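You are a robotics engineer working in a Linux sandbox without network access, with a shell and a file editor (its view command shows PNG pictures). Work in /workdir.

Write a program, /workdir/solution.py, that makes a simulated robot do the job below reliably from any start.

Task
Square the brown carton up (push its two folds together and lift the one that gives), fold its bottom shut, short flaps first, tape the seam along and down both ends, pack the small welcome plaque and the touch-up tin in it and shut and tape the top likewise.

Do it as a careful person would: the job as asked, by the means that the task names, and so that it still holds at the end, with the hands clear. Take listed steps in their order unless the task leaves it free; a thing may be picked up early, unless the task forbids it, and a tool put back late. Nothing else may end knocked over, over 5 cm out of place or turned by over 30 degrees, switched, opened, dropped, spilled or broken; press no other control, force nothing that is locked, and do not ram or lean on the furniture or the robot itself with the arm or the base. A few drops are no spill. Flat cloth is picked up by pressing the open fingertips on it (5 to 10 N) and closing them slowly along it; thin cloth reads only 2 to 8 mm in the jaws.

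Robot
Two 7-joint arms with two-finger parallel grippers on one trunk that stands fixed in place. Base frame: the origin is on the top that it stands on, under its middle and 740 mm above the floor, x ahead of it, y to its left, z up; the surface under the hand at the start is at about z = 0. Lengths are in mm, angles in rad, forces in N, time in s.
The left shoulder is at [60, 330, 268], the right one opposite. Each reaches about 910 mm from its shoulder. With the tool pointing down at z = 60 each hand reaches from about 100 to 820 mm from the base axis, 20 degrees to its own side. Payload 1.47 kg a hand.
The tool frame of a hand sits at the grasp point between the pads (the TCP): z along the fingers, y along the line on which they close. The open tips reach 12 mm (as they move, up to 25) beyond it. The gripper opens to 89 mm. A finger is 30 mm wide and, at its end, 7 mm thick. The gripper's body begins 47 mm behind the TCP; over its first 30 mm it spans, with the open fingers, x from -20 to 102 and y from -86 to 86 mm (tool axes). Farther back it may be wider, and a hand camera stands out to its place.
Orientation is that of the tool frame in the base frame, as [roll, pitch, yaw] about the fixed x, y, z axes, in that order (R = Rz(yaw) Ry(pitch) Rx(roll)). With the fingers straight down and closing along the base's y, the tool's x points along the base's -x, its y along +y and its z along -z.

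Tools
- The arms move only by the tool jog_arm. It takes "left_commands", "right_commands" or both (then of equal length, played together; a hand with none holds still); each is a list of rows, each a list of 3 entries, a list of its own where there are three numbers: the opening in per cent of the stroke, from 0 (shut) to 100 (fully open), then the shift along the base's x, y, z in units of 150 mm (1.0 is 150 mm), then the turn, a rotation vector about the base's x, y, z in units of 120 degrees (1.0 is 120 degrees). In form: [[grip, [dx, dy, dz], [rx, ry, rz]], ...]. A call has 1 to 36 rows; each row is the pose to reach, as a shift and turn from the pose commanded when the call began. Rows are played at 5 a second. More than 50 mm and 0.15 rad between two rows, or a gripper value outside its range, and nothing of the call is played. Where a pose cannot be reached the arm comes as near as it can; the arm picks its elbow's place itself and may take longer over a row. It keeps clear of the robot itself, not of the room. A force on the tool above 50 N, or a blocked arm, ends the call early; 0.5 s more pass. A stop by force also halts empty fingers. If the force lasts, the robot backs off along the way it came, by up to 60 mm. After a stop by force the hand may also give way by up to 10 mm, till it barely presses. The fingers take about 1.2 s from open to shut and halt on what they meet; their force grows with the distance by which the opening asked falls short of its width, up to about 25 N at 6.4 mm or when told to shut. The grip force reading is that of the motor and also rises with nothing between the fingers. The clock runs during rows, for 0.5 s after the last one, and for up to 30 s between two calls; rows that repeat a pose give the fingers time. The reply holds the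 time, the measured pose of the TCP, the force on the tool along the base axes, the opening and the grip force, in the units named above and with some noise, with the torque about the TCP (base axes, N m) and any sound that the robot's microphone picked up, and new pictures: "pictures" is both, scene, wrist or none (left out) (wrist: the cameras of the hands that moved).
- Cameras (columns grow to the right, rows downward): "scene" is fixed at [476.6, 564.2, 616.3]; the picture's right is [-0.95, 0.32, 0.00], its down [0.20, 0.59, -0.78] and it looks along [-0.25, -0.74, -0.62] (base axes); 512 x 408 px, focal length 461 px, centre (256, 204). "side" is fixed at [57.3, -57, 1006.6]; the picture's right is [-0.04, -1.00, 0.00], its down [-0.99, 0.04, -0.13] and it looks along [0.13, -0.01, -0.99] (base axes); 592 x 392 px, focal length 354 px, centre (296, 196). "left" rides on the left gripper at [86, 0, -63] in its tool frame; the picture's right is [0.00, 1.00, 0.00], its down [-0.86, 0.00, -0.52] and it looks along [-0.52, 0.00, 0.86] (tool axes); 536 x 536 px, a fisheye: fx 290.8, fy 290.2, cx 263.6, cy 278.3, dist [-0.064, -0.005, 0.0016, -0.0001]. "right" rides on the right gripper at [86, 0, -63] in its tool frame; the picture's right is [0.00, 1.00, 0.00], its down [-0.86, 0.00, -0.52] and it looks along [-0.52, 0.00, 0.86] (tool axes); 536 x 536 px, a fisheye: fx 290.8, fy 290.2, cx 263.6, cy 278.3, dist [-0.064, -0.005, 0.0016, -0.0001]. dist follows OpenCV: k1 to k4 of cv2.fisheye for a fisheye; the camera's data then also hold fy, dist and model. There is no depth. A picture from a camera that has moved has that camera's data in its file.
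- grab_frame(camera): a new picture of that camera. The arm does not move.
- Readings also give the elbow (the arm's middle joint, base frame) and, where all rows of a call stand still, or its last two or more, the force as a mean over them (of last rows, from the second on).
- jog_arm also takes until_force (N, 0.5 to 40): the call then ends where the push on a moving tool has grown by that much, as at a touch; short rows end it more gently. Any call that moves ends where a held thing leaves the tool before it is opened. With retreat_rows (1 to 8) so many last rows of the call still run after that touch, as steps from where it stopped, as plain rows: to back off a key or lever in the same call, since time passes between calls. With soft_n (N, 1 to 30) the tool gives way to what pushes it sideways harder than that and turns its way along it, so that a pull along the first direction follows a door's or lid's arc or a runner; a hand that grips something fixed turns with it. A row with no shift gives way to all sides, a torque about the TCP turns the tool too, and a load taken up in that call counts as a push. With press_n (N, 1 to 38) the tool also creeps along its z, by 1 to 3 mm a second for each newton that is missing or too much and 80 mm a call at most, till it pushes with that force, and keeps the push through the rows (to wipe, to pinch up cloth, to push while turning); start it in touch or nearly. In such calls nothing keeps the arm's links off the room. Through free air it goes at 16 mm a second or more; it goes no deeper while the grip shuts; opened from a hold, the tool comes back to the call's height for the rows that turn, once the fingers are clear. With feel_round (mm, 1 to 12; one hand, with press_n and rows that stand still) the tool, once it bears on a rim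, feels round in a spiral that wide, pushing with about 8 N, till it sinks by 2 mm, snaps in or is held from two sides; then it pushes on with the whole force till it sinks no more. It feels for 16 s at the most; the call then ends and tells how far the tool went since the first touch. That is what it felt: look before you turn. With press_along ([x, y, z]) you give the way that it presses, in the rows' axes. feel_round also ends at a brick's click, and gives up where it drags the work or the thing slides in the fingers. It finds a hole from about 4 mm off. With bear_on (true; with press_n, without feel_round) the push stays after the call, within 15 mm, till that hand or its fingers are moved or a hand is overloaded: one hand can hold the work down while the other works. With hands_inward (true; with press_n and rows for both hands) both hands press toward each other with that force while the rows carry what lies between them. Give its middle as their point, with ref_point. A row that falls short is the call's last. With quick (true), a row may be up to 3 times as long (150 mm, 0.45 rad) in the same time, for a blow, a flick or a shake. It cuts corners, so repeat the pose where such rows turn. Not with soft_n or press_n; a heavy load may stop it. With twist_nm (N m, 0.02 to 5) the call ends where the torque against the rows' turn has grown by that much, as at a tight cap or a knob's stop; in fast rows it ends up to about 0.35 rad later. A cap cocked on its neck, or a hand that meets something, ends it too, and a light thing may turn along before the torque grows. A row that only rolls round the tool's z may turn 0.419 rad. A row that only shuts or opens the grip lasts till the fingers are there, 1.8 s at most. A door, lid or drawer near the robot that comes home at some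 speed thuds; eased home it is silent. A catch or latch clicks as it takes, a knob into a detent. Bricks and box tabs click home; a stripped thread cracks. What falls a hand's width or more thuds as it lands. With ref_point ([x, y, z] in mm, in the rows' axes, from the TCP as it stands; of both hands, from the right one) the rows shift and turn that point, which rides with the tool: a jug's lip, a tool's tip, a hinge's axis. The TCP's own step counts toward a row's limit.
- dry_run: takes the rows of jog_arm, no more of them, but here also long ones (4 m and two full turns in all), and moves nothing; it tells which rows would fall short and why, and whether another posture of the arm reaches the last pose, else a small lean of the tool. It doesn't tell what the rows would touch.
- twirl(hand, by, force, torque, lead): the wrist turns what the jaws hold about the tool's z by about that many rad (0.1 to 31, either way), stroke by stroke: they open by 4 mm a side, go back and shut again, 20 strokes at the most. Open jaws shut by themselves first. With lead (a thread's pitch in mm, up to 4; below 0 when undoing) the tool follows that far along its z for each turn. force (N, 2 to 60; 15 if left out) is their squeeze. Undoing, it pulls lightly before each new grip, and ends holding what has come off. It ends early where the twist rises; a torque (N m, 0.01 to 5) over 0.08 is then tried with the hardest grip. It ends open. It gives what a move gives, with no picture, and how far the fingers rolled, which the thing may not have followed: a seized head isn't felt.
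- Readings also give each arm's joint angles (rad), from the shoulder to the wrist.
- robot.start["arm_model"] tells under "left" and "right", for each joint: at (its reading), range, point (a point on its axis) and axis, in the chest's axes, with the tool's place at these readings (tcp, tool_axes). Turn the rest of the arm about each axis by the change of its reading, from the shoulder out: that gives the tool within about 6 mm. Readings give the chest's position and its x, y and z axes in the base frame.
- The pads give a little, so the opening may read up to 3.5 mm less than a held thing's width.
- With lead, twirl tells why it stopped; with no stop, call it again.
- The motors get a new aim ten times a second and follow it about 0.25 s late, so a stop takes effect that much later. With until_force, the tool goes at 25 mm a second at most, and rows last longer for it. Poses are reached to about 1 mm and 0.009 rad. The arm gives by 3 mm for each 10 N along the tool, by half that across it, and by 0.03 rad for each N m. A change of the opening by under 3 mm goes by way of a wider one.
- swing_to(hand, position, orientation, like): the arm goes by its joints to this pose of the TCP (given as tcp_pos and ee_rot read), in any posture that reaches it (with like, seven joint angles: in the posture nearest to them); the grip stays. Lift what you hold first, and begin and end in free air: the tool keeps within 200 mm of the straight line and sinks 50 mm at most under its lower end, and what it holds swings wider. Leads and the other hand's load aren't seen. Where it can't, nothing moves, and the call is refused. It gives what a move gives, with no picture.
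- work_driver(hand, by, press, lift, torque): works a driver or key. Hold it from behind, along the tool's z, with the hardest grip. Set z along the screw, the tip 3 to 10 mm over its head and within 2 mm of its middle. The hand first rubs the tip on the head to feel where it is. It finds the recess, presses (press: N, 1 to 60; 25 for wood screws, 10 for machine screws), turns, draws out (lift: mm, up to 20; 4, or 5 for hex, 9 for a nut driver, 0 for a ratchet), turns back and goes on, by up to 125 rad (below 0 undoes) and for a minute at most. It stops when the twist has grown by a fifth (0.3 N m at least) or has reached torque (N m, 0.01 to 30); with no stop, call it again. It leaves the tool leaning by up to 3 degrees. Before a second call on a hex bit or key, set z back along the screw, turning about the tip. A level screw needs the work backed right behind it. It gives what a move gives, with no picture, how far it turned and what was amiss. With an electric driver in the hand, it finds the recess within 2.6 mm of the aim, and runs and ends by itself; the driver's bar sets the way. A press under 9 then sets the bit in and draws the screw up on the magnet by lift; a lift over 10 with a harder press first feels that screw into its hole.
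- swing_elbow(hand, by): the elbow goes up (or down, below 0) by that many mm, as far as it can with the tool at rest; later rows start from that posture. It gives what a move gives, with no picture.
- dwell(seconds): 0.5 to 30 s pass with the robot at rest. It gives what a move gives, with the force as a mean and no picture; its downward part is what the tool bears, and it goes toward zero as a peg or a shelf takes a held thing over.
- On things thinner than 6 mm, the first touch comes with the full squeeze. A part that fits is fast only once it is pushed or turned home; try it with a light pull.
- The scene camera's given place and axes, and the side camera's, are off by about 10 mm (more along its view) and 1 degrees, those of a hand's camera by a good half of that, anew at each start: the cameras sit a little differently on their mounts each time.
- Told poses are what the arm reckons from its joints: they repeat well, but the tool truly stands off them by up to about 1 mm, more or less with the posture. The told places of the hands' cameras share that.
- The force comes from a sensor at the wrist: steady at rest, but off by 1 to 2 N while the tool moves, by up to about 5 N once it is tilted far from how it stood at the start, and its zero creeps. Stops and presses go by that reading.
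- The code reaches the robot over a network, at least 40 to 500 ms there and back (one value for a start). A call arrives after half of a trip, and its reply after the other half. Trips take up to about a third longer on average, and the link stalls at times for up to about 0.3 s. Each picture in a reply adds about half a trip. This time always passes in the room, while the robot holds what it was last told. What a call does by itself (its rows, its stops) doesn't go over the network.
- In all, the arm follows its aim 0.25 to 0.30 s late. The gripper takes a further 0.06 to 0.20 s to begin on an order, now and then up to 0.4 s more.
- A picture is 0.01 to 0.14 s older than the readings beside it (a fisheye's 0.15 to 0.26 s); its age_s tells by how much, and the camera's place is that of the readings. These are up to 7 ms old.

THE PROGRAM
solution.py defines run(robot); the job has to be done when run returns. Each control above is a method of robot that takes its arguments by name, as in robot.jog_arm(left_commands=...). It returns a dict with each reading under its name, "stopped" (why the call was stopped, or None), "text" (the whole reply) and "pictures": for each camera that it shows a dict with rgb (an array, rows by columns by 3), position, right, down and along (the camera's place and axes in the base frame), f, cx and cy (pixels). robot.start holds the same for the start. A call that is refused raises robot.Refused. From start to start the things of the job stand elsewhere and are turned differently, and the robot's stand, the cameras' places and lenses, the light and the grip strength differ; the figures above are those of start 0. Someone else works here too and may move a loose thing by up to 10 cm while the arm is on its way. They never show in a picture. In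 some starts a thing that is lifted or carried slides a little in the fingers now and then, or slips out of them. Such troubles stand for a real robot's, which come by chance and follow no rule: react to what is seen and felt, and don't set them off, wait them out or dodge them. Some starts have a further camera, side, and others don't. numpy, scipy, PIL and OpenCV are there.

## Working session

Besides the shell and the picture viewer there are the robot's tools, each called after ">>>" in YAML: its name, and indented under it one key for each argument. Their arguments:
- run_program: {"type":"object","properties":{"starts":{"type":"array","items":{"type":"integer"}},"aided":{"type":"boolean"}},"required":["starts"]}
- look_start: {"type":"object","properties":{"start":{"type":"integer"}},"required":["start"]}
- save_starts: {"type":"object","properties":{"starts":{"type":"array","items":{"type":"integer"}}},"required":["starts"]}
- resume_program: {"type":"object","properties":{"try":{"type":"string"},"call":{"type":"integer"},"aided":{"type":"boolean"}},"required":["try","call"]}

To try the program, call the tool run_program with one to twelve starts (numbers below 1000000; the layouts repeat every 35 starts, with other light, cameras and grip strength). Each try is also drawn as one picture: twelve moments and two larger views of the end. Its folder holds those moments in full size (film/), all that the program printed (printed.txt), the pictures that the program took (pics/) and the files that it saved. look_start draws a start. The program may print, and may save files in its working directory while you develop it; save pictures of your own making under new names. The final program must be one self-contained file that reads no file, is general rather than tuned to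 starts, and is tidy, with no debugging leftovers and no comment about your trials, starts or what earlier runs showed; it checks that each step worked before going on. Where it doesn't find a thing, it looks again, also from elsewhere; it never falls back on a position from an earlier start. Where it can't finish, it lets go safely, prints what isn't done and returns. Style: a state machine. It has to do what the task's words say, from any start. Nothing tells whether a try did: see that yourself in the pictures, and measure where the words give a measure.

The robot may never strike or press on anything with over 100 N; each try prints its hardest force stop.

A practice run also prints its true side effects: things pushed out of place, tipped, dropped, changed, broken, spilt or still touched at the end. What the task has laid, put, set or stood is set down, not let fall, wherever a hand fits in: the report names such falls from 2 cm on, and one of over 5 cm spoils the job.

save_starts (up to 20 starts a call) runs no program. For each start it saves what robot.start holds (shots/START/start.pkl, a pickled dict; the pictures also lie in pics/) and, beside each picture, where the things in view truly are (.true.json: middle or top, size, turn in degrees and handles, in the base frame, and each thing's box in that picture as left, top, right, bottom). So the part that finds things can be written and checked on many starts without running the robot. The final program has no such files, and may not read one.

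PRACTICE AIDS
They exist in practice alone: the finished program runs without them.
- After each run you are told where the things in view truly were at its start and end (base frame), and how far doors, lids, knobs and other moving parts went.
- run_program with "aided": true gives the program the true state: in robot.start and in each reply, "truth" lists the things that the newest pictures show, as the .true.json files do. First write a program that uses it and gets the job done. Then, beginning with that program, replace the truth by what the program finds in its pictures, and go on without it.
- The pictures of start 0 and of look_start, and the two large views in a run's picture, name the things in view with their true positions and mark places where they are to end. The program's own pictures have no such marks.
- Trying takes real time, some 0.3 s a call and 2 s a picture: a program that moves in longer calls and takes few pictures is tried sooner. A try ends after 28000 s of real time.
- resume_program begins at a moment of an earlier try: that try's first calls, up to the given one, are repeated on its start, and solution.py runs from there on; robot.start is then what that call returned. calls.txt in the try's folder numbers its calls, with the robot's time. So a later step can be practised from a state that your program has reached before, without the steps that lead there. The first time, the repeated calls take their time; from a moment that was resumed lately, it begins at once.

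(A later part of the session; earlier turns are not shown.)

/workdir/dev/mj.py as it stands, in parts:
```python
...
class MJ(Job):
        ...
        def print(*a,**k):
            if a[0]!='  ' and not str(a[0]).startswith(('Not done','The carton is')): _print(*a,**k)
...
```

```bash
cd /workdir && cat src/64_tape.py; ls runs/068_start1100 runs/068_start1100/pics | tail -30; tail -45 runs/068_start1100/calls.txt | cut -c1-260
```

```text
# ---------------------------------------------------------------- taping

GUN_GRASP = Pose((36, 0, 31), axes((sind(48), 0, -cosd(48)), (1, 0, 1)))
LEG = 52                        # how far the tape goes down each end


class Taper:
    """Runs the gun in the right hand over a carton that the left hand holds.

    A spot is (y, z, facing, pitch, push): where the roller touches, which way the card faces there
    (0: the left end, 90: up, 180: the right end), how steeply the gun stands and how hard it
    presses. A push below zero is a gap of so many mm."""

    def __init__(self, rig):
        """Begins when the fingers have shut on the gun, while it still lies on the table."""
        self.rig, self.grasp = rig, GUN_GRASP
        self.felt = np.zeros(3)         # where the faces are felt, against where they were thought
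        self.box = self.spot = self.zero = None
        self.hub = HeldFigure(RED, hub_parts, GUN_GRASP)
        self.bias = GUN_GRASP @ self.sighted_grasp().inverse()

    def sighted_grasp(self):
        view, = self.rig.look(RIGHT)
        view.balls, self.hub.tool = view.balls[:0], self.rig.pose(RIGHT)
        fit([self.hub], [view], (24, 14, 8, 5, 3, 3, 2))
        seen(self.rig, "hub", self.hub, [view])  # DEV
        need(shows(self.hub), "the gun is not seen in the hand")
        return self.hub.pose.inverse() @ self.hub.tool

    def approach(self, spots):
        """Brings the roller to the first of these spots, however the gun slides in the fingers."""
        for _ in range(3):
            self.rig.travel(RIGHT, [self.pose(spot) for spot in spots], ignore=[CARTON])
            grasp = self.bias @ self.sighted_grasp()
            log("SLID", (self.grasp @ grasp.inverse()).at(ROLLER) - ROLLER, grasp.gap(GUN_GRASP))  # DEV
            if norm((self.grasp @ grasp.inverse()).at(ROLLER) - ROLLER) < 3:
                return
            self.grasp = grasp
            need(np.all(np.array(grasp.gap(GUN_GRASP)) < (15, 0.25)), "the gun has slid far in the fingers")

    @staticmethod
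    def normal(spot):
        return Y * cosd(spot[2]) + Z * sind(spot[2])

    def pose(self, spot):
        """What the hand must aim at, given how wrist and pads yield under the push."""
        (y, z, _, pitch, push), normal = spot, self.normal(spot)
        centre = vec(0, y, z) + self.felt + (ROLLER_RADIUS + max(0, -push)) * normal
        tool = placed(axes(X, Y * cosd(pitch) - Z * sind(pitch)), ROLLER, centre) @ self.grasp
        force = max(0, push) * normal
        sag = Rotation.from_rotvec(-0.05 * np.cross(centre - tool.p, force) / 1000).as_matrix()
        return self.box @ Pose(tool.p - 0.2 * force, sag @ tool.R)

    def settle(self):
        """Corrects the place of the face until the roller presses as it should."""
        normal, push = self.normal(self.spot), self.spot[4]
        outward = self.box.R @ normal
        lever = norm(np.cross(self.pose(self.spot).R @ self.grasp.inverse().at(ROLLER), outward))
        give = 0.25 + 0.05 * lever ** 2 / 1000
        for _ in range(9):
            need(holds(self.rig, RIGHT, GUN), "the gun has slipped out of the hand")
            excess = (self.rig.force(RIGHT) - self.zero) @ outward - push
            if -0.17 < excess / push < 0.33:
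                return
            self.felt += np.clip(excess * give, -5, 5) * normal
            need(abs(self.felt @ normal) < 20, "the roller does not meet the carton")
            self.rig.move(RIGHT, self.pose(self.spot), step=2)
        raise Trouble("the carton gives way under the roller")

    def set_down(self, spot):
        self.spot, self.zero = spot, self.rig.force(RIGHT)
        self.felt += 4 * self.normal(spot)
        self.rig.move(RIGHT, self.pose(spot), step=4)
        self.settle()

    def roll(self, *spots):
        way = []
        for start, end in zip((self.spot,) + spots, spots):
            count = int(norm(np.subtract(end, start) * (1, 1, 0.4, 2, 1.5)) / 6) + 2
            way += list(np.linspace(start, end, count)[1:])
        need(self.rig.play({RIGHT: [self.pose(spot) for spot in way]}), "the gun was stopped")
        self.spot = spots[-1]

    def hold(self, pose, force, spots):
        """The left hand presses on the carton, and the gun comes to the first of the spots."""
        if self.rig.aim[RIGHT].p[1] > 0:
            self.approach(spots)
        self.rig.travel(LEFT, [pose.shifted(90 * Z), pose], ignore=[CARTON])
        zero = self.rig.force(LEFT)
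        self.rig.move(LEFT, pose.shifted(-2 * Z), until_force=force + 5)
        need(self.rig.bear(LEFT, -Z, force, zero) and abs(self.rig.pose(LEFT).p[2] - pose.p[2]) < 5,
             "the flaps do not lie level under the hand")
        self.approach(spots)

    def tack(self, box):
        """Holds both long flaps down and joins them with a short length of tape."""
        rig, self.box = self.rig, box
        first, last = (-15, LID, 90, 52, 9), (-70, LID, 90, 52, 9)
        approach, retreat = [first[:4] + (-85,), first[:4] + (-14,)], [last[:4] + (-20,), (-130, LID, 90, 60, -95)]
        rig.set_grip(LEFT, 100)
        self.hold(self.box @ placed(turn(Z, -14) @ from_end(LEFT, 40, -1), (-15, 0, 12), (0, 88, LID)), 18,
                  approach + retreat)
        rig.move(RIGHT, self.pose(approach[1]), step=20)
        rig.sounds.clear()
        self.set_down(first)
        self.roll(last)
        self.settle()
        rig.move(RIGHT, *map(self.pose, retreat), step=15)
        rig.shift(LEFT, 90 * Z, step=10)
        need("rip" in rig.sounds, "no tape came off the gun")

    def strip(self, box):
        """One length of tape up the left end, along the seam and down the right end."""
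        rig, self.box, foot = self.rig, box, LID - LEG
        approach = [(-40, LID, 90, 64, -50), (60, LID, 90, 75, -30), (150, LID, 90, 80, -20),
                    (124, 25, 0, 99, -22), (124, foot, 0, 99, -14)]
        stretches = [
            [(124, 47, 0, 99, 6.5), (124, 47, 42, 97, 6), (119, LID, 42, 96, 6), (119, LID, 90, 93, 6),
             (104, LID, 90, 89, 8)],
            [(50, LID, 90, 76, 10)],
            [(-30, LID, 90, 62, 10)],
            [(-100, LID, 90, 52, 9)],
            [(-117, LID, 90, 50, 7), (-121, LID, 100, 49, -4), (-124, 50, 150, 45, -5), (-124, 42, 180, 42, -5),
             (-124, 42, 180, 42, 6.5)],
            [(-124, 15, 180, 42, 6.5)]]
        retreat = [(-124, foot, 180, 54, -25), (-124, foot, 180, 56, -60), (-124, LID + 30, 180, 70, -75)]
        rig.blocks[CARTON] = carton_block(self.box, 60)
        rig.set_grip(LEFT, 0)
        self.hold(self.box @ placed(turn(Z, 44) @ from_end(LEFT, 47), (15, 0, 24.2), (-66, 35, LID)), 28,
                  approach + [spots[-1] for spots in stretches] + retreat)
        rig.move(RIGHT, *map(self.pose, approach[1:]), step=15)
        self.set_down((124, foot, 0, 99, 6.5))
        self.roll((124, 15, 0, 99, 6.5))
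        self.settle()
        rig.sounds.clear()
        for spots in stretches:
            self.roll(*spots)
            self.settle()
        whole = "rip" in rig.sounds and "snap" not in rig.sounds
        self.roll((-124, foot, 180, 42, 6.5), (-124, foot, 180, 54, 4))       # tipped, the blade cuts
        rig.move(RIGHT, *map(self.pose, retreat), step=15)
        rig.shift(LEFT, 90 * Z, step=10)
        need(whole, "the tape parted early")


362_right.json
362_right.png
366_left.json
366_left.png
382_left.json
382_left.png
383_right.json
383_right.png
395_left.json
395_left.png
396_right.json
396_right.png
424_left.json
424_left.png
425_right.json
425_right.png
440_left.json
440_left.png
441_right.json
441_right.png
446_right.json
446_right.png
451_right.json
451_right.png
465_right.json
465_right.png
477_left.json
477_left.png
487_right.json
487_right.png
410 830.6 s swing_to
411 831.8 s dwell
412 832.0 s grab_frame
413 833.7 s jog_arm
414 835.0 s jog_arm
415 836.1 s jog_arm
416 838.9 s jog_arm
417 839.8 s jog_arm
418 842.3 s jog_arm
419 843.6 s jog_arm
420 845.9 s jog_arm
421 849.2 s swing_to
422 851.8 s swing_to
423 853.0 s dwell
424 853.1 s grab_frame
425 855.5 s jog_arm
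426 858.8 s swing_to
427 861.3 s swing_to
428 865.7 s jog_arm
429 866.9 s jog_arm
430 867.8 s jog_arm
431 869.6 s swing_to
432 870.7 s dwell
433 870.9 s grab_frame
434 877.2 s jog_arm
435 879.3 s jog_arm
436 880.7 s jog_arm
437 882.0 s jog_arm
438 883.2 s jog_arm
439 884.5 s jog_arm
440 885.8 s jog_arm
441 887.2 s jog_arm
442 888.7 s jog_arm
443 894.6 s jog_arm
444 896.1 s jog_arm
445 897.5 s jog_arm
446 929.6 s swing_to
447 932.1 s swing_to
448 933.9 s swing_to
449 935.5 s swing_to
450 937.6 s swing_to
451 938.8 s jog_arm
452 943.2 s jog_arm
453 944.5 s jog_arm
454 946.2 s jog_arm
```

View /workdir/runs/068_start1100/film.png

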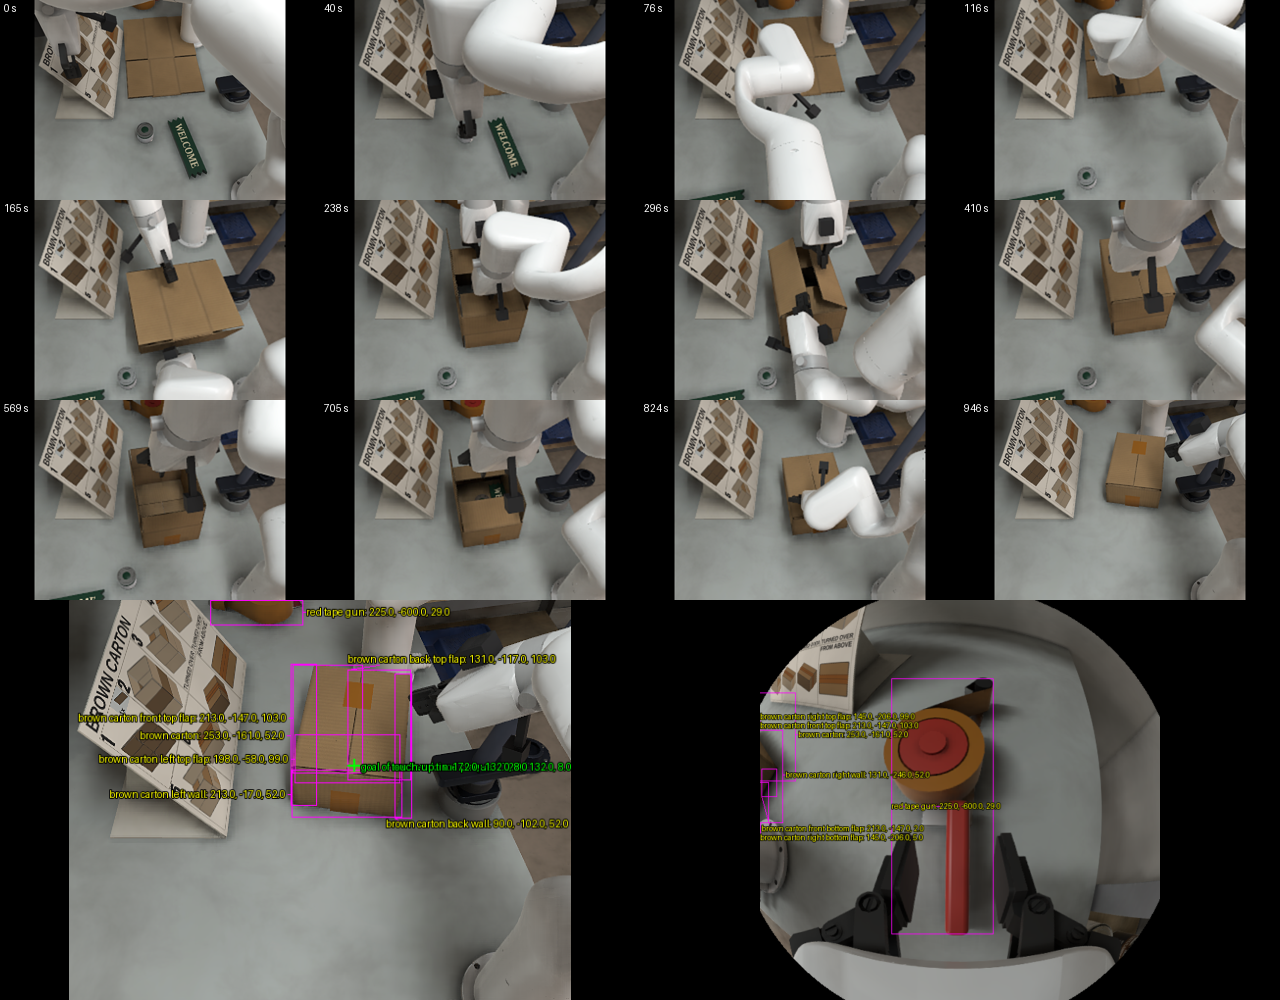

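```bash
cd /workdir && python -c "
from PIL import Image
import glob
fs=['runs/068_start1100/pics/%s.png'%n for n in ('465_right','477_left','487_right')]
im=Image.new('RGB',(536*3,536))
for i,f in enumerate(fs): im.paste(Image.open(f),(536*i,0))
im.save('/tmp/a.png')
"; cat src/20_arms.py src/30_rig.py
```

```text
# ---------------------------------------------------------------- the arms' shape and reach

LOW = vec(-3.054, -2.024, -3.054, -0.052, -3.054, -1.658, -3.054)
HIGH = vec(3.054, 2.059, 3.054, 3.159, 3.054, 3.106, 3.054)
# The postures in which steps begin: upper arm and wrist not flipped, so that the ways between them are short.
USUAL = vec(-2.5, -1.75, -1.8, 1.0, -1.8, 0.4, -2.85), vec(2.5, 1.4, 1.8, 3.1, 1.8, 2.6, 2.85)
LINKS = ((0, 0, 268), (-90, 0, 0), (90, 0, 293), (90, 52.5, 0),
         (90, 77.5, 342.5), (90, 0, 0), (-90, 76, 247))      # twist, length, offset
# Balls that cover an arm: link, centre in that link's frame, radius.
BALLS = np.array([
    (0, 0, 0, -45, 58), (0, 0, 45, -10, 58), (1, 0, -20, 85, 55), (1, 0, -85, 65, 58),
    (1, 0, -150, 15, 56), (2, 5, 0, -85, 52), (2, 40, 0, -20, 58), (2, 52, -45, 0, 52),
    (3, 10, -10, 75, 52), (3, 50, -60, 55, 55), (3, 77, -115, 10, 52),
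    (4, 0, 0, -175, 48), (4, 0, 15, -120, 48), (4, 0, 55, -70, 42), (4, 0, 65, 0, 48),
    (5, 0, 0, 0, 48), (5, 40, 0, 0, 52), (6, 0, 0, -250, 44), (6, 0, 0, -205, 44),
    (6, 0, 0, -160, 46), (6, 0, 22, -115, 40), (6, 0, -22, -115, 40), (6, 0, 26, -70, 34),
    (6, 0, -26, -70, 34), (6, -42, 0, -98, 27), (6, 52, 0, -103, 16), (6, 88, 0, -78, 22),
    (6, 0, 0, -20, 22), (6, 0, 0, 8, 17)], float)
JAW_BALLS = np.array([(0, 66, -62, 22), (0, -66, -62, 22), (0, 50, -25, 18), (0, -50, -25, 18),
                      (0, 48, -3, 15), (0, -48, -3, 15)], float)
CAMERA = Pose((86, 0, -63), turn(Y, -31.1))     # z: its view; x: up in its picture


def joint_signs(hand):
    """The left arm is the mirror image of the right one."""
    return vec(-SIDE[hand], 1, -SIDE[hand], -1, -SIDE[hand], 1, -SIDE[hand])


def link_frames(hand, q):
    """Origins (n, 7, 3) and axes (n, 7, 3, 3) of the links; the last is the tool."""
    angles = np.atleast_2d(q) * joint_signs(hand) + vec(0, 0, 0, np.pi, 0, 0, 0)
    count = len(angles)
    origins, frames = np.empty((count, 7, 3)), np.empty((count, 7, 3, 3))
    p = np.tile(vec(60, 330 * SIDE[hand], 0), (count, 1))
    x, y, z = (np.tile(axis, (count, 1)) for axis in (X, Y, Z))
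    cosines, sines = np.cos(angles), np.sin(angles)
    for k, (twist, length, offset) in enumerate(LINKS):
        if twist:
            y, z = (z, -y) if twist > 0 else (-z, y)
        p = p + length * x + offset * z
        c, s = cosines[:, k, None], sines[:, k, None]
        x, y = c * x + s * y, c * y - s * x
        origins[:, k] = p
        frames[:, k, :, 0], frames[:, k, :, 1], frames[:, k, :, 2] = x, y, z
    return origins, frames


def tool_pose(hand, q):
    origins, frames = link_frames(hand, q)
    return Pose(origins[0, 6], frames[0, 6])


def reach(hand, pose, q, rounds=6, ease=0.0):
    """Moves each posture in q to the tool pose; gives them and which got there."""
    q = np.atleast_2d(q).astype(float)
    for k in range(rounds + 1):
        origins, frames = link_frames(hand, q)
        error = np.hstack([(pose.p - origins[:, 6]) / 300,
                           rotvec(pose.R @ frames[:, 6].transpose(0, 2, 1))])
        there = norm(error) < 2e-3
        if k == rounds or (there.all() and not ease):
            return q, there
        spin = frames[..., 2] * joint_signs(hand)[:, None]
        slope = np.concatenate([np.cross(spin, origins[:, 6:] - origins) / 300, spin], 2)
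        jacobian = slope.transpose(0, 2, 1)
        inverse = slope @ np.linalg.inv(jacobian @ slope + 1e-3 * np.eye(6))
        step = inverse @ error[..., None]
        if ease and k < rounds - 5:
            strain = ((2 * q - HIGH - LOW) / (HIGH - LOW)) ** 5
            step -= ease * (np.eye(7) - inverse @ jacobian) @ strain[..., None]
        step = step[..., 0]
        step *= np.minimum(1, 0.5 / (np.abs(step).max(1, keepdims=True) + 1e-9))
        q = np.clip(q + step, LOW, HIGH)


def joint_room(q):
    return np.minimum(q - LOW, HIGH - q).min(-1)


def poise(hand, q):
    """How far the elbow is over the tool and the tool from being upturned: below zero, swing_to
    takes another posture than the one that is asked."""
    origins, frames = link_frames(hand, q)
    return np.column_stack([origins[:, 3, 2] - origins[:, 6, 2] - 20, 55 - 200 * frames[:, 6, 2, 2]])


def arm_balls(hand, q, extra):
    """Centres (n, m, 3), radii and links of an arm's balls with `extra` ones on its tool."""
    balls = np.vstack([BALLS, np.column_stack([np.full(len(extra), 6), extra])])
    links = balls[:, 0].astype(int)
    if hand == "left":
        balls[np.isin(links, (0, 2, 4)), 2] *= -1
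        balls[np.isin(links, (1, 3, 5)), 3] *= -1
    origins, frames = link_frames(hand, q)
    centres = origins[:, links] + np.einsum("nmij,mj->nmi", frames[:, links], balls[:, 1:4])
    return centres, balls[:, 4], links


class Block:
    """A box to keep clear of, between two corners in the frame `pose`."""

    def __init__(self, corner, opposite, pose=Pose()):
        corner, opposite = vec(*corner), vec(*opposite)
        self.to_local = (pose @ Pose((corner + opposite) / 2)).inverse()
        self.half = np.abs(opposite - corner) / 2

    def distance(self, points):
        over = np.abs(self.to_local.at(points)) - self.half
        return norm(np.maximum(over, 0)) + np.minimum(over.max(-1), 0)


MAST = [Block((-110, -32, 0), (65, 32, 118)), Block((-130, -70, 720), (45, 70, 900))]


def post_distance(points, x, y, height, radius):
    above = np.maximum(points[..., 2] - height, 0)
    return np.sqrt((points[..., 0] - x) ** 2 + (points[..., 1] - y) ** 2 + above ** 2) - radius


def ball_gaps(centres, radii, other_centres, other_radii):
    apart = norm(centres[:, :, None] - other_centres[:, None])
    return (apart - radii[:, None] - other_radii).min((1, 2))


class Space:
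    """The free space of one arm: what it carries, the other arm and the room."""

    def __init__(self, hand, extra, other, blocks):
        self.hand, self.extra, self.other, self.blocks = hand, extra, other, blocks

    def gaps(self, q):
        """For each posture, the gaps to the table, to the arm itself and to each obstacle."""
        centres, radii, links = arm_balls(self.hand, q, self.extra)
        side, number, far = SIDE[self.hand], np.arange(len(links)), links >= 4
        table = (centres[..., 2] - radii - 20 * (radii > 39))[:, links > 1].min(1)
        itself = (post_distance(centres[:, far], 60, 330 * side, 200, 58) - np.maximum(radii[far], 35)).min(1)
        for outer, inner, slack in ((number >= 13, links <= 1, 15), (number >= len(BALLS), links <= 3, 0),
                                    (links == 6, links <= 3, 15)):
            itself = np.minimum(itself, slack + ball_gaps(centres[:, outer], radii[outer],
                                                          centres[:, inner], radii[inner]))
        distances = [post_distance(centres, 0, 0, 1200, 28), post_distance(centres, 0, 0, 30, 52),
                     post_distance(centres, 60, -330 * side, 200, 58)]
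        distances += [block.distance(centres) for block in MAST + self.blocks]
        gaps = [table, itself] + [(distance - radii)[:, links > 0].min(1) for distance in distances]
        if self.other is not None:
            gaps.append(ball_gaps(centres[:, links > 1], radii[links > 1], *self.other))
        return np.column_stack(gaps)

    def clearance(self, q, border=None):
        """The least gap in each posture; past the y of `border` is the other arm's room."""
        gaps = self.gaps(q)
        least = np.minimum(gaps[:, 0] + 35, gaps[:, 1:].min(1))
        if border is None:
            return least
        centres, radii, _ = arm_balls(self.hand, q, self.extra)
        return np.minimum(least, 2 * (SIDE[self.hand] * (centres[..., 1] - border) - radii).min(1))

    def postures(self, poses, now, seeds, beside=None):
        """(merit, posture) at the first pose from which the arm follows them all, best first.
        `beside` has the poses that the other hand goes through meanwhile."""
        random = np.random.default_rng(0)
        q = np.vstack([now, now + random.normal(0, 0.5, (seeds // 4, 7)), random.uniform(*USUAL, (seeds, 7))])
        q, there = reach(self.hand, poses[0], np.clip(q, *USUAL), rounds=25, ease=0.08)
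        first = q = q[there & (np.clip(q, *USUAL) == q).all(1)]
        if not len(q):
            return []
        room, clear, haste = joint_room(q), self.clearance(q), np.zeros(len(q))
        borders = [(a.p[1] + b.p[1]) / 2 for a, b in zip(poses, beside or ())] or [-2000 * SIDE[self.hand]] * len(poses)
        for k in range(1, len(poses)):
            way = line(poses[k - 1], poses[k], 25, 0.12)
            for pose, border in zip(way, np.linspace(borders[k - 1], borders[k], len(way) + 1)[1:]):
                moved, there = reach(self.hand, pose, q)
                haste = np.maximum(haste, np.abs(moved - q).max(1))
                q = moved
                room = np.where(there, np.minimum(room, joint_room(q)), -1)
                clear = np.minimum(clear, self.clearance(q, border))
        merit = (4 * np.minimum(room, 0.4) + np.minimum(clear, 45) / 20 - 3 * np.maximum(haste - 0.2, 0)
                 - 0.15 * norm(first - now) - 0.1 * norm(first[:, [2, 4]])
                 + np.minimum(poise(self.hand, first)[:, 0] - 40, 0) / 50)
        usable = (room > 0.06) & (clear > 0) & (haste < 0.7)
        self.report = [(round(room[k], 2), round(clear[k]), round(haste[k], 2)) for k in np.argsort(-merit)[:2]]  # DEV
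        return [(merit[k], first[k]) for k in np.argsort(-merit) if usable[k]]

    def raised(self, q):
        """Postures like q with the tool lifted, or drawn back and lifted."""
        pose = tool_pose(self.hand, q)
        tries = [reach(self.hand, pose.shifted(up * Z - back * pose.R[:, 2]), q, 12)
                 for up, back in ((70, 0), (50, 50), (125, 0), (160, 20))]
        return [moved[0] for moved, there in tries if there[0]]

    def between(self, a, b, share=0.5, detour=0, noise=0):
        """A posture between a and b whose tool is between theirs in height, reach and tilt, too."""
        weights, middle = vec(1 - share, share), a + share * (b - a)
        origins, frames = link_frames(self.hand, [a, b, middle])
        out, R = (origins[:, 6] - origins[:, 0]) * (1, 1, 0), frames[2, 6]
        p = origins[0, 0] * (1, 1, 0) + unit(out[2]) * (weights @ norm(out[:2])) + weights @ origins[:2, 6, 2] * Z
        up = R @ unit(weights @ frames[:2, 6, 2] + 1e-6)
        q, there = reach(self.hand, Pose(p + detour, turn(Z, 180) @ turn(up + Z, 180) @ R), middle + noise, 12)
        return q[0] if there[0] else middle

    def stops(self, a, b, depth=3):
        """Postures after a up to b, so close that the tool neither soars nor sinks between them."""
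        origins, frames = link_frames(self.hand, np.linspace(a, b, 9))
        tips, ups = origins[:, 6], frames[:, 6, 2]
        bow = tips - np.linspace(tips[0], tips[-1], 9)
        if not depth or (norm(bow).max() < 110 and -30 < bow[:, 2].min() and bow[:, 2].max() < 60
                         and norm(ups - np.linspace(ups[0], ups[-1], 9)).max() < 0.45):
            return [b]
        middle = self.between(a, b)
        return self.stops(a, middle, depth - 1) + self.stops(middle, b, depth - 1)

    def way(self, start, end, random):
        """Postures that lead from start to end by straight, free stretches; or None."""
        def margins(q):
            gaps = self.gaps(q)
            return np.hstack([gaps - vec(80, 45, 45, *[30] * (gaps.shape[1] - 4), 55), poise(self.hand, q)])

        given = margins([start, end]) - 2

        def free(a, b):
            stops = [a] + self.stops(a, b)
            q = np.vstack([np.linspace(c, d, int(np.abs(d - c).max() / 0.06) + 2) for c, d in zip(stops, stops[1:])])
            eased = np.minimum(given[0] + 40 * norm(q - start)[:, None], given[1] + 40 * norm(q - end)[:, None])
            return (margins(q) >= np.minimum(eased, 0)).all()

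        def shortened(path):
            short = [start]
            while path:
                k = next(k for k in range(len(path) - 1, -1, -1) if k == 0 or free(short[-1], path[k]))
                short += self.stops(short[-1], path[k])
                path = path[k + 1:]
            return short

        def effort(path):
            highest = link_frames(self.hand, path)[0][:, 6, 2].max()
            return norm(np.diff(path, axis=0)).sum() + 0.3 * len(path) + highest / 100

        if free(start, end):
            return self.stops(start, end)
        trees, found = ([[start]], [[end]]), []
        aims = self.raised(start) + self.raised(end)
        for attempt in range(500):
            if len(found) > 3 or (found and attempt > 60):
                break
            if attempt < len(aims):
                aim = aims[attempt]
            else:
                aim = self.between(start, end, random.random(), random.normal((0, 0, 60), 60 + attempt / 3),
                                   random.normal(0, 0.2 + attempt / 300, 7))
                if (margins(aim) < 0).any() or (np.clip(aim, *USUAL) != aim).any():
                    continue
            joined = []
            for tree in trees:
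                nearest = sorted(tree, key=lambda path: norm(path[-1] - aim) + 0.3 * len(path))[:2]
                path = next((path for path in nearest if free(path[-1], aim)), None)
                if path is not None:
                    tree.append(path + [aim])
                    joined.append(path)
            if len(joined) == 2:
                found.append(shortened(joined[0][1:] + [aim] + joined[1][::-1]))
        return min(found, key=effort)[1:] if found else None


# ---------------------------------------------------------------- moving the robot

class Rig:
    """The robot's controls in terms of poses, with what has to be kept clear of."""

    def __init__(self, robot):
        self.robot, self.reply = robot, robot.start
        self.aim = {hand: self.pose(hand) for hand in HANDS}
        self.grip = {hand: min(100.0, self.width(hand) / 0.888) for hand in HANDS}
        self.load = {hand: np.zeros((0, 4)) for hand in HANDS}
        self.mounts = {hand: np.zeros(6) for hand in HANDS}
        self.blocks = {}
        self.sounds = []
        self.random = np.random.default_rng(1)

    def note(self, reply):
        self.reply = reply
        for told in reply["text"].splitlines():
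            if told.startswith("heard:"):
                self.sounds += [sound.strip() for sound in told[6:].split(",")]

    def pose(self, hand):
        R = Rotation.from_euler("xyz", self.reply[hand + "_ee_rot"]).as_matrix()
        return Pose(self.reply[hand + "_tcp_pos"], R)

    def joints(self, hand):
        return vec(*self.reply[hand + "_joint angles"])

    def width(self, hand):
        return self.reply[hand + "_gripper_width"]

    def force(self, hand):
        return vec(*self.reply.get(hand + "_mean force", self.reply[hand + "_force"]))

    def picture(self, camera):
        balls = [POSTS]
        for hand in HANDS:
            centres, radii, _ = arm_balls(hand, self.joints(hand), self.tool_balls(hand))
            balls.append(np.delete(np.column_stack([centres[0], radii]), [len(BALLS) - 2, len(BALLS) - 1], 0))
        return View(self.robot.grab_frame(camera=camera)["pictures"][camera], self.mounts[camera], np.vstack(balls))

    def look(self, *hands):
        self.rest()
        return [self.picture(hand) for hand in hands]

    def look_from(self, poses):
        self.travel_both({hand: [pose] for hand, pose in poses.items()})
        return self.look(*poses)

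    def tool_balls(self, hand):
        jaws = JAW_BALLS * vec(1, 0.3 + 0.007 * self.grip[hand], 1, 1)
        return np.vstack([jaws, self.load[hand]])

    def space(self, hand, ignore=(), alone=False):
        other = OTHER[hand]
        centres, radii, _ = arm_balls(other, self.joints(other), self.tool_balls(other))
        blocks = [block for name, some in self.blocks.items() if name not in ignore for block in some]
        return Space(hand, self.tool_balls(hand), None if alone else (centres, radii), blocks)

    def merely_let_go(self):
        """Whether the last call ended only because an empty hand left what it was touching."""
        return any(f"({hand} hand): the held thing left" in self.reply["text"] and not len(self.load[hand])
                   for hand in HANDS)

    def jog(self, paths, **options):
        """One call with a row for each pose; tells whether the hands got to the last."""
        starts = dict(self.aim)
        rows = {hand + "_commands": [[float(self.grip[hand]), ((pose.p - starts[hand].p) / 150).tolist(),
                                      (rotvec(pose.R @ starts[hand].R.T) / np.radians(120)).tolist()]
                                     for pose in path] for hand, path in paths.items()}
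        self.note(self.robot.jog_arm(**rows, **options))
        self.aim.update({hand: path[-1] for hand, path in paths.items()})
        astray = [hand for hand in HANDS if self.reply["stopped"]
                  or np.any(np.array(self.aim[hand].gap(self.pose(hand))) > (16, 0.12))]
        for hand in astray:
            self.aim[hand] = now = self.pose(hand)
            if hand in paths and "on the row's line" in self.reply["text"]:
                way = [pose for a, b in zip([starts[hand]] + paths[hand], paths[hand])
                       for pose in line(a, b, 0.3, 0.003)]
                self.aim[hand] = min(way, key=lambda pose: np.dot(pose.gap(now), (1, 20)))
        return not astray

    def play(self, paths, grips=None, **options):
        """Plays equally long lists of poses, one a hand; tells whether they ran to their end."""
        self.grip.update(grips or {})
        while all(paths.values()):
            lead = max(len(line(self.aim[hand], path[0], 45, 0.145)) for hand, path in paths.items())
            paths = {hand: [self.aim[hand].toward(path[0], k / lead) for k in range(1, lead)] + path
                     for hand, path in paths.items()}
            played = 36
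            if not self.jog({hand: path[:played] for hand, path in paths.items()}, **options):
                if not self.merely_let_go():
                    return False
                row = re.search(r"in row (\d+)", self.reply["text"])
                played = int(row[1]) - 1 if row else min(36, *map(len, paths.values())) - 1
            paths = {hand: path[played:] for hand, path in paths.items()}
        return True

    def move(self, hand, *poses, step=35.0, grip=None, **options):
        """One hand goes straight from pose to pose."""
        path = [self.aim[hand]]
        for pose in poses:
            path += line(path[-1], pose, step)
        return self.play({hand: path[1:]}, None if grip is None else {hand: grip}, **options)

    def move_both(self, poses, step=35.0, grips=None, **options):
        count = max(len(line(self.aim[hand], pose, step)) for hand, pose in poses.items())
        return self.play({hand: [self.aim[hand].toward(pose, k / count) for k in range(1, count + 1)]
                          for hand, pose in poses.items()}, grips, **options)

    def shift(self, hand, by, **options):
        return self.move(hand, self.aim[hand].shifted(by), **options)

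    def set_grip(self, hand, opening):
        self.play({hand: [self.aim[hand]]}, {hand: opening})

    def set_grips(self, left, right):
        if (left, right) != (self.grip[LEFT], self.grip[RIGHT]):
            self.move_both(self.aim, grips={LEFT: left, RIGHT: right})

    def bear(self, hand, along, force, zero, farthest=14):
        """Edges on until the hand pushes with this force; tells whether it does."""
        gone = 0
        for _ in range(10):
            lack = force + (self.force(hand) - zero) @ along
            if abs(lack) < 0.15 * force:
                return True
            step = np.clip(lack / 3, -5, 5)
            gone += step
            if gone > farthest:
                break
            self.shift(hand, step * along, step=2.5)
        return False

    def rest(self, seconds=0.5):
        self.note(self.robot.dwell(seconds=seconds))

    def swing(self, hand, q):
        """Goes straight in the joints to posture q; tells whether the arm took that posture.
        With the tool upturned or over the elbow, swing_to would choose another one: rows go there."""
        start = self.joints(hand)  # DEV
        pose, elbow = tool_pose(hand, q), link_frames(hand, q)[0][0, 3]
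        if pose.R[2, 2] < 0.275 and pose.p[2] < elbow[2] - 20:
            with contextlib.suppress(self.robot.Refused):
                self.note(self.robot.swing_to(hand=hand, position=pose.p.tolist(), like=q.tolist(),
                                              orientation=Rotation.from_matrix(pose.R).as_euler("xyz").tolist()))
                self.aim[hand] = pose
                if self.reply["stopped"]:
                    self.aim = {either: self.pose(either) for either in HANDS}
                    need(self.merely_let_go(), f"the {hand} arm was stopped on its way")
        if self.aim[hand] is not pose:
            log("ROWS", hand, start, q)  # DEV
            rest = [tool_pose(hand, posture) for posture in np.linspace(self.joints(hand), q, 7)[1:]]
            need(self.move(hand, *rest) or not self.reply["stopped"], f"the {hand} arm was stopped on its way")
        log("DEVIATES", hand, start, q, self.joints(hand)) if np.abs(self.joints(hand) - q).max() > 0.15 else 0  # DEV
        return np.abs(self.joints(hand) - q).max() < 0.3

    def reaches(self, hand, course, ignore):
        return bool(self.space(hand, ignore, alone=True).postures(course, self.joints(hand), 50))

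    def travel(self, hand, *courses, ignore=(), alone=False, beside=None):
        """Goes by a free way to the first pose of one of the courses, in a posture that suits
        its later poses. Earlier courses are preferred. Gives the number of the one taken."""
        along, space, now = self.space(hand, ignore, alone), self.space(hand), self.joints(hand)
        if len(courses[0]) == 1 and np.all(np.array(self.aim[hand].gap(courses[0][0])) < (12, 0.05)):
            return 0
        for seeds in (40 + 60 // len(courses), 240):
            choices = []
            for number, course in enumerate(courses):
                found = [(merit - 0.04 * number, number, q) for merit, q in along.postures(course, now, seeds, beside)]
                choices += [choice for choice in found if space.clearance(choice[2])[0] > -5][:3]
                if choices and max(choice[0] for choice in choices) > 3.4 - 0.06 * number:
                    break
            for _, number, q in sorted(choices, key=lambda choice: -choice[0])[:6]:
                way = space.way(self.joints(hand), q, self.random)
                if way and all(self.swing(hand, stop) for stop in way):
                    return number
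        raise NoWay(f"the {hand} arm finds no way to {courses[0][0].p.round()}")

    def travel_both(self, courses, ignore=()):
        """Each hand goes to the first pose of its course; one that finds no way lets the other go first."""
        def go(hand):
            self.travel(hand, courses[hand], ignore=ignore, alone=True, beside=courses.get(OTHER[hand]))

        first, *second = courses
        try:
            go(first)
        except NoWay:
            second.append(first)
        for hand in second:
            go(hand)
```

View /tmp/a.png

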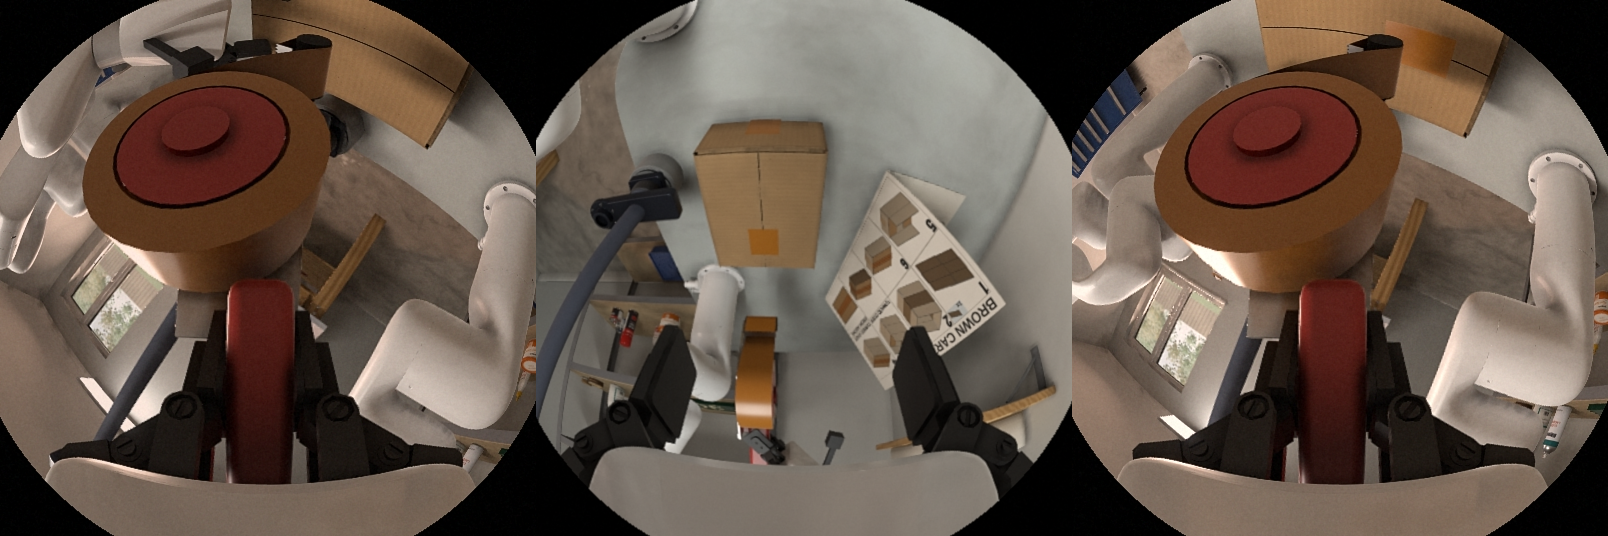

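```bash
cd /workdir && ls dev; cat dev/b.sh; cat dev/full.py | head -80; cat > dev/peek.py <<'EOF'
from PIL import Image
def run(robot):
    print(robot.start["text"])
    ims=[]
    for c in ("scene","side","left","right"):
        try:
            r=robot.grab_frame(camera=c)
        except robot.Refused: continue
        ims.append(Image.fromarray(r["pictures"][c]["rgb"]))
        for t in r.get("truth",[]):
            if t["name"] in ("brown carton inside top","red tape gun") : print(c,{k:v for k,v in t.items() if k!="box"})
    im=Image.new("RGB",(sum(i.width for i in ims),536)); x=0
    for i in ims: im.paste(i,(x,0)); x+=i.width
    im.save("peek.png")
EOF
cp dev/peek.py solution.py
```

```text
b.sh
begin.py
cam.py
dbg.py
e1.py
e2.py
e3.py
e4.py
e5.py
e6.py
e7.py
ends.py
fam.py
final.sh
full.py
g.py
guns.py
kin.py
l.py
l.sh
lib0.py
lv.py
mj.py
mock.py
mont.py
np.py
off.py
p1.py
room.py
s.py
seen.pkl
slips.py
srch.py
steps.py
sub.py
summ.py
sweep.py
t_fall.py
t_fall2.py
t_right.py
t_right2.py
truth.pkl
v.py
w.py
x_drop.py
x_right.py
#!/bin/bash
cd /workdir; cat src/[1-8]*.py dev/dbg.py "$@" > solution.py; python3 -m py_compile solution.py; date
def draw(v,figs):
    im=np.clip(np.exp(v.light)-6,0,255); im=(255*(im/255)**.7).astype(np.uint8).copy()
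    for f in figs:
        W,n=f.outline(v); px=v.pixels(W@f.corners(f.values)); o,ok=find_edges(v,f.colour,px,n,4)
        for p,g in zip(px,ok&(abs(o)<2)): cv2.circle(im,tuple(np.round(p).astype(int).tolist()),1,(0,255,0) if g else (255,0,255),-1)
    return im
TRUE={PLAQUE:'small welcome plaque',TIN:'touch-up tin',GUN:'red tape gun'}
def seen(rig,name,f,views):
    r={'truth':list({t['name']:t for v in views for t in getattr(v,'truth',None) or []}.values())}; e=''
    try:
        if name=='box': T=true_box(r)
        elif name==CARTON: K,_=true_K(r); T=Pose.flat(*K.at((0,85,0))[:2],K.yaw)
        else: t=thing(r,TRUE[name]); T=Pose.flat(*(t['handles'][0] if 'handles' in t else t['centre'])[:2],t['yaw'])
        e=f'err {(f.pose.p-T.p)[:2].round(1)} {0 if name==TIN else wrap(f.pose.yaw-T.yaw,180):.1f}' if f else f'true {T.p}'
    except Exception: pass
    log('SEE',name,*((f.values.round(0),f'match {f.match:.2f}/{f.seen}') if f else ['NONE']),len(views),e)
    cv2.imwrite(f'see_{rig.robot.n:03d}_{name[:4]}.jpg',np.hstack([draw(v,[f] if f else []) for v in views[-2:]])[...,::-1])
_picture=Rig.picture
def picture(s,camera):
    v=_picture(s,camera); v.truth=s.robot.last.get('truth'); p=dict(s.robot.last['pictures'][camera]); p['rgb']=cv2.imencode('.png',np.asarray(p['rgb'],np.uint8))[1]
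    pickle.dump((camera,p,v.mount.copy(),v.balls,v.truth,{h:(s.pose(h).p,s.pose(h).R) for h in HANDS}),open(f'view_{s.robot.n:03d}.pkl','wb')); return v
Rig.picture=picture
def run(robot):
    import traceback
    try: Job(Spy(robot)).run()
    except Exception: print(traceback.format_exc()[-900:]); log(traceback.format_exc())
```

>>> resume_program:
  try: "068_start1100"
  call: 435
  aided: true

```text
start 1100: the program ran to its end; ended at 881 s after 4 calls; force stops 0; side effects: carton back top is still touched; tape gun is still touched; picture: runs/069_start1100/film.png
truly, at the start (base frame, mm): brown carton middle [211.0, -180.0, 2.0], turned -95.0 degrees; small welcome plaque middle [205.0, 142.0, 10.0], turned 97.0 degrees; brown carton inside top [167.0, -176.0, 89.0], turned -95.0 degrees; touch-up tin middle [321.0, 81.0, 23.0], turned -29.0 degrees; carton leaflet middle [467.0, -227.0, 133.0], turned -101.0 degrees; brown carton back top flap middle [290.0, -357.0, 12.0], turned to 0.0 degrees (shut 90.0, open 0.0); red tape gun middle [184.0, -608.0, 29.0], turned 12.0 degrees; brown carton left top flap middle [304.0, -152.0, 9.0], turned to 0.0 degrees (shut 90.0, open 0.0); brown carton back wall middle [197.0, -349.0, 12.0], turned to 178.0 degrees (shut 90.0, open 0.0); brown carton front top flap middle [305.0, -188.0, 2.0], turned to 0.0 degrees (shut 90.0, open 0.0); brown carton left wall middle [214.0, -145.0, 9.0], turned to 2.0 degrees (shut 90.0, open 0.0)
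truly, at the end (base frame, mm): brown carton middle [290.0, -50.0, 52.0], turned -94.0 degrees; brown carton back top flap middle [160.0, -41.0, 103.0], turned to 90.1 degrees (shut 90.0, open 0.0); brown carton left top flap middle [209.0, 34.0, 99.0], turned to 89.8 degrees (shut 90.0, open 0.0); brown carton back wall middle [117.0, -38.0, 52.0], turned to 90.0 degrees (shut 90.0, open 0.0); brown carton front top flap middle [247.0, -47.0, 103.0], turned to 89.8 degrees (shut 90.0, open 0.0); red tape gun middle [211.0, 168.0, 142.0], turned -92.0 degrees; brown carton left wall middle [213.0, 78.0, 52.0], turned to 90.0 degrees (shut 90.0, open 0.0); brown carton back bottom flap middle [160.0, -41.0, 2.0], turned to 90.0 degrees (shut 90.0, open 0.0); brown carton right top flap middle [198.0, -122.0, 99.0], turned to 89.8 degrees (shut 90.0, open 0.0); brown carton right wall middle [195.0, -166.0, 52.0], turned to 90.0 degrees (shut 90.0, open 0.0); carton leaflet middle [467.0, -227.0, 133.0], turned -101.0 degrees
truly, parts that move: brown carton back top flap turns from 90 (shut) to 0 (open) degrees: 0 at the start, -0.2 to 90.3 on the way, 90.1 at the end; brown carton left top flap turns from 90 (shut) to 0 (open) degrees: 0 at the start, -0.1 to 135.1 on the way, 89.8 at the end; brown carton back wall turns from 90 (shut) to 0 (open) degrees: 178 at the start, 70.9 to 178 on the way, 90 at the end; brown carton front top flap turns from 90 (shut) to 0 (open) degrees: 0 at the start, -0.7 to 90.3 on the way, 89.8 at the end; brown carton left wall turns from 90 (shut) to 0 (open) degrees: 2 at the start, 2 to 109.1 on the way, 90 at the end; brown carton left bottom flap turns from 90 (shut) to 0 (open) degrees: 0 at the start, 0 to 141.9 on the way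, 89.7 at the end; brown carton front bottom flap turns from 90 (shut) to 0 (open) degrees: 0 at the start, -1.5 to 90.3 on the way, 90 at the end; brown carton back bottom flap turns from 90 (shut) to 0 (open) degrees: 0 at the start, -2 to 90.3 on the way, 90 at the end
clock: 879.3
left_tcp_pos: [134.5, 1.2, 132.4]
left_ee_rot: [-3.124, 0.841, 2.311]
left_force: [-2.2, -2.9, 17.1]
left_wrist_torque: [-0.26, -0.12, 0.01]
left_gripper_width: 0.0
left_grip_force: 22.0
left_joint angles: [1.569, -0.538, -0.112, 3.002, -1.726, 0.496, -0.981]
left_elbow: [66.0, 435.1, 546.1]
right_tcp_pos: [215.4, 169.3, 245.6]
right_ee_rot: [2.901, 0.714, -0.202]
right_force: [-0.9, 11.8, 31.9]
right_wrist_torque: [-0.08, 0.22, -0.16]
right_gripper_width: 22.0
right_grip_force: 28.1
right_joint angles: [0.756, 0.578, 0.367, 1.332, 0.398, 1.721, 1.192]
right_elbow: [192.9, -179.1, 487.0]
right joints allow a turn about the tool's z of: [1.92, -5.061]
chest position: [-0.0, 0.1, 268.2]
chest axes: [[1.0, 0.0, 0.0003], [0.0, 1.0, 0.0001], [-0.0003, -0.0001, 1.0]]
scene {'name': 'red tape gun', 'centre': [211.0, 168.0, 142.0], 'size': [307.0, 125.0, 58.0], 'yaw': -92.0, 'tilt': 90, 'foot_top_z': [-21.0, 304.0], 'handles': [[211.0, 168.0, 237.0]]}
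side {'name': 'red tape gun', 'centre': [211.0, 168.0, 142.0], 'size': [307.0, 125.0, 58.0], 'yaw': -92.0, 'tilt': 90, 'foot_top_z': [-21.0, 304.0], 'handles': [[211.0, 168.0, 237.0]]}
left {'name': 'red tape gun', 'centre': [211.0, 168.0, 142.0], 'size': [307.0, 125.0, 58.0], 'yaw': -92.0, 'tilt': 90, 'foot_top_z': [-21.0, 304.0], 'handles': [[211.0, 168.0, 237.0]]}
right {'name': 'red tape gun', 'centre': [211.0, 168.0, 142.0], 'size': [307.0, 125.0, 58.0], 'yaw': -92.0, 'tilt': 90, 'foot_top_z': [-21.0, 304.0], 'handles': [[211.0, 168.0, 237.0]]}
```

```bash
cd /workdir && find runs/069_start1100 -name peek.png; cat dev/dbg.py
```

```text
runs/069_start1100/peek.png

# ---- development only
import time as _time, pickle, warnings; warnings.simplefilter('ignore')
np.set_printoptions(precision=2,suppress=True,linewidth=200)
_LOG=open('log.txt','w')
def log(*a):
    print(*a,file=_LOG,flush=True)
def thing(r,name):
    for t in r.get('truth',[]):
        if t['name']==name: return t
def ang(r):
    o={}
    for t in r.get('truth',[]):
        if 'now' in t: o[''.join(w[0] for w in t['name'].split()[2:]).replace('bf','B').replace('tf','T')]=t['now']
    w=[o.pop(k) if k!='bw' else 180-o.pop(k) for k in ('lw','rw','bw') if k in o]
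    try:
        K,_=true_K(r); e=Rotation.from_matrix(K.R).as_euler('YXZ'.lower(),degrees=True); ks=f" K{[round(v) for v in K.p]} p{e[0]:.0f} r{e[1]:.0f} y{e[2]:.0f}"
    except Exception: ks=''
    return (f'W={w[0]:.0f} ' if w else '')+' '.join(f'{k}={v:.0f}' for k,v in sorted(o.items(),key=lambda kv:kv[0][1:]+kv[0]) if abs(v)>2.5)+ks
class Spy:
    def __init__(s,robot): s._r=robot; s.start=robot.start; s.Refused=robot.Refused; s.n=0; s.last=robot.start
    def __getattr__(s,name):
        def f(**kw):
            s.n+=1
            try: r=getattr(s._r,name)(**kw)
            except s.Refused as e:
                log(s.n,name,'REFUSED',e,'##',kw.get('hand'),kw.get('like')); s.n-=1; raise
            s.last=r
            if 'clock' not in r or 'left_tcp_pos' not in r: log(s.n,name,kw.get('camera',''),'' if name=='grab_frame' else r['text'][:200]); return r
            hs=[h for h in HANDS if h+'_commands' in kw or kw.get('hand')==h or norm(vec(*r[h+'_force']))>7] or HANDS
            ex=[l for l in r['text'].split('\n') if not l.startswith(('left_','right_','chest','clock','stops so','truth')) and 'joints allow' not in l and 'picture' not in l]
            ex=' !! '+' | '.join(ex).replace('out of reach, approached as far as the arm can','OOR').replace(' (1 is at the shoulder)','').replace('the force on the tool changed by as much as was asked; the commanded pose now lies on the row\'s line, as far along as the tool got','touch') if ex else ''
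            log(s.n,name[:5],r['clock'],*[f"{h[0].upper()}{[round(v) for v in r[h+'_tcp_pos']]} F{[round(v,1) for v in r.get(h+'_mean force',r[h+'_force'])]} w{r[h+'_gripper_width']:.0f}".replace(', ',',') for h in hs],ang(r).replace(', ',','),ex,'##',*[r[h+'_joint angles'] for h in hs],*[r[h+'_wrist_torque'] for h in hs])
            return r
        return f
def flat_carton(rig):
    c=thing(rig.reply,'brown carton')
    if c: return Pose.flat(*c['centre'][:2],c['yaw']+90)
    c=thing(rig.reply,'brown carton inside'); return Pose.flat(*c['top'][:2],c['yaw']+90)@Pose((45,0,0))
def dump(rig):
    for t in rig.reply.get('truth',[]):
        if 'carton' in t['name'] and 'leaflet' not in t['name']: log('   ##',{k:v for k,v in t.items() if k not in('box','moves','shut_open')})
def true_K(r):
    """carton frame (x bottom->top, y to left wall, z front->back) at the middle of the tube, and wall angle"""
    th=90
    for n,f in (('left wall',lambda a:a),('right wall',lambda a:a),('back wall',lambda a:180-a)):
        t=thing(r,'brown carton '+n)
        if t: th=f(t['now'])
    e=vec(0,-cosd(th),sind(th)); n=vec(0,sind(th),cosd(th))
    W={'front':(-85*e-2*Z,-Y,50.5),'back':(85*e+2*Z,Y,50.5),'left':(120*Y+2*n,-e,46.5),'right':(-120*Y-2*n,e,46.5)}
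    P=[];D=[]
    for k,(c,ax,h) in W.items():
        t=thing(r,'brown carton'+('' if k=='front' else f' {k} wall'))
        if t:
            P.append((c,t['centre']))
            if 'axis' in t: D.append((-X,t['axis']))
        for end,s in (('top',1),('bottom',-1)):
            t=thing(r,f'brown carton {k} {end} flap')
            if t: P.append((c+s*h*X,t['pivot'])); D.append((s*ax,t['axis']))
    a,b=np.array([p[0] for p in P]),np.array([p[1] for p in P])
    A=np.vstack([a-a.mean(0)]+[60*np.array(d[0]) for d in D]); Bv=np.vstack([b-b.mean(0)]+[60*np.array(d[1]) for d in D])
    R=Rotation.align_vectors(Bv,A)[0].as_matrix()
    return Pose(b.mean(0)-R@a.mean(0),R),th
def true_box(r):
    K,th=true_K(r); y=K.R[:,1]*np.sign(K.R[1,1])
    return Pose.flat(K.p[0],K.p[1],np.degrees(np.arctan2(-y[0],y[1])),K.p[2])
def true_thing(rig,name):
    for cam in (None,'side','scene','left','right'):
        if cam: rig.robot.grab_frame(camera=cam); rig.rest()
        t=thing(rig.reply,name)
        if t: return Pose.flat(*(t['handles'][0] if 'handles' in t else t['centre'])[:2],t['yaw'],t['centre'][2])
```

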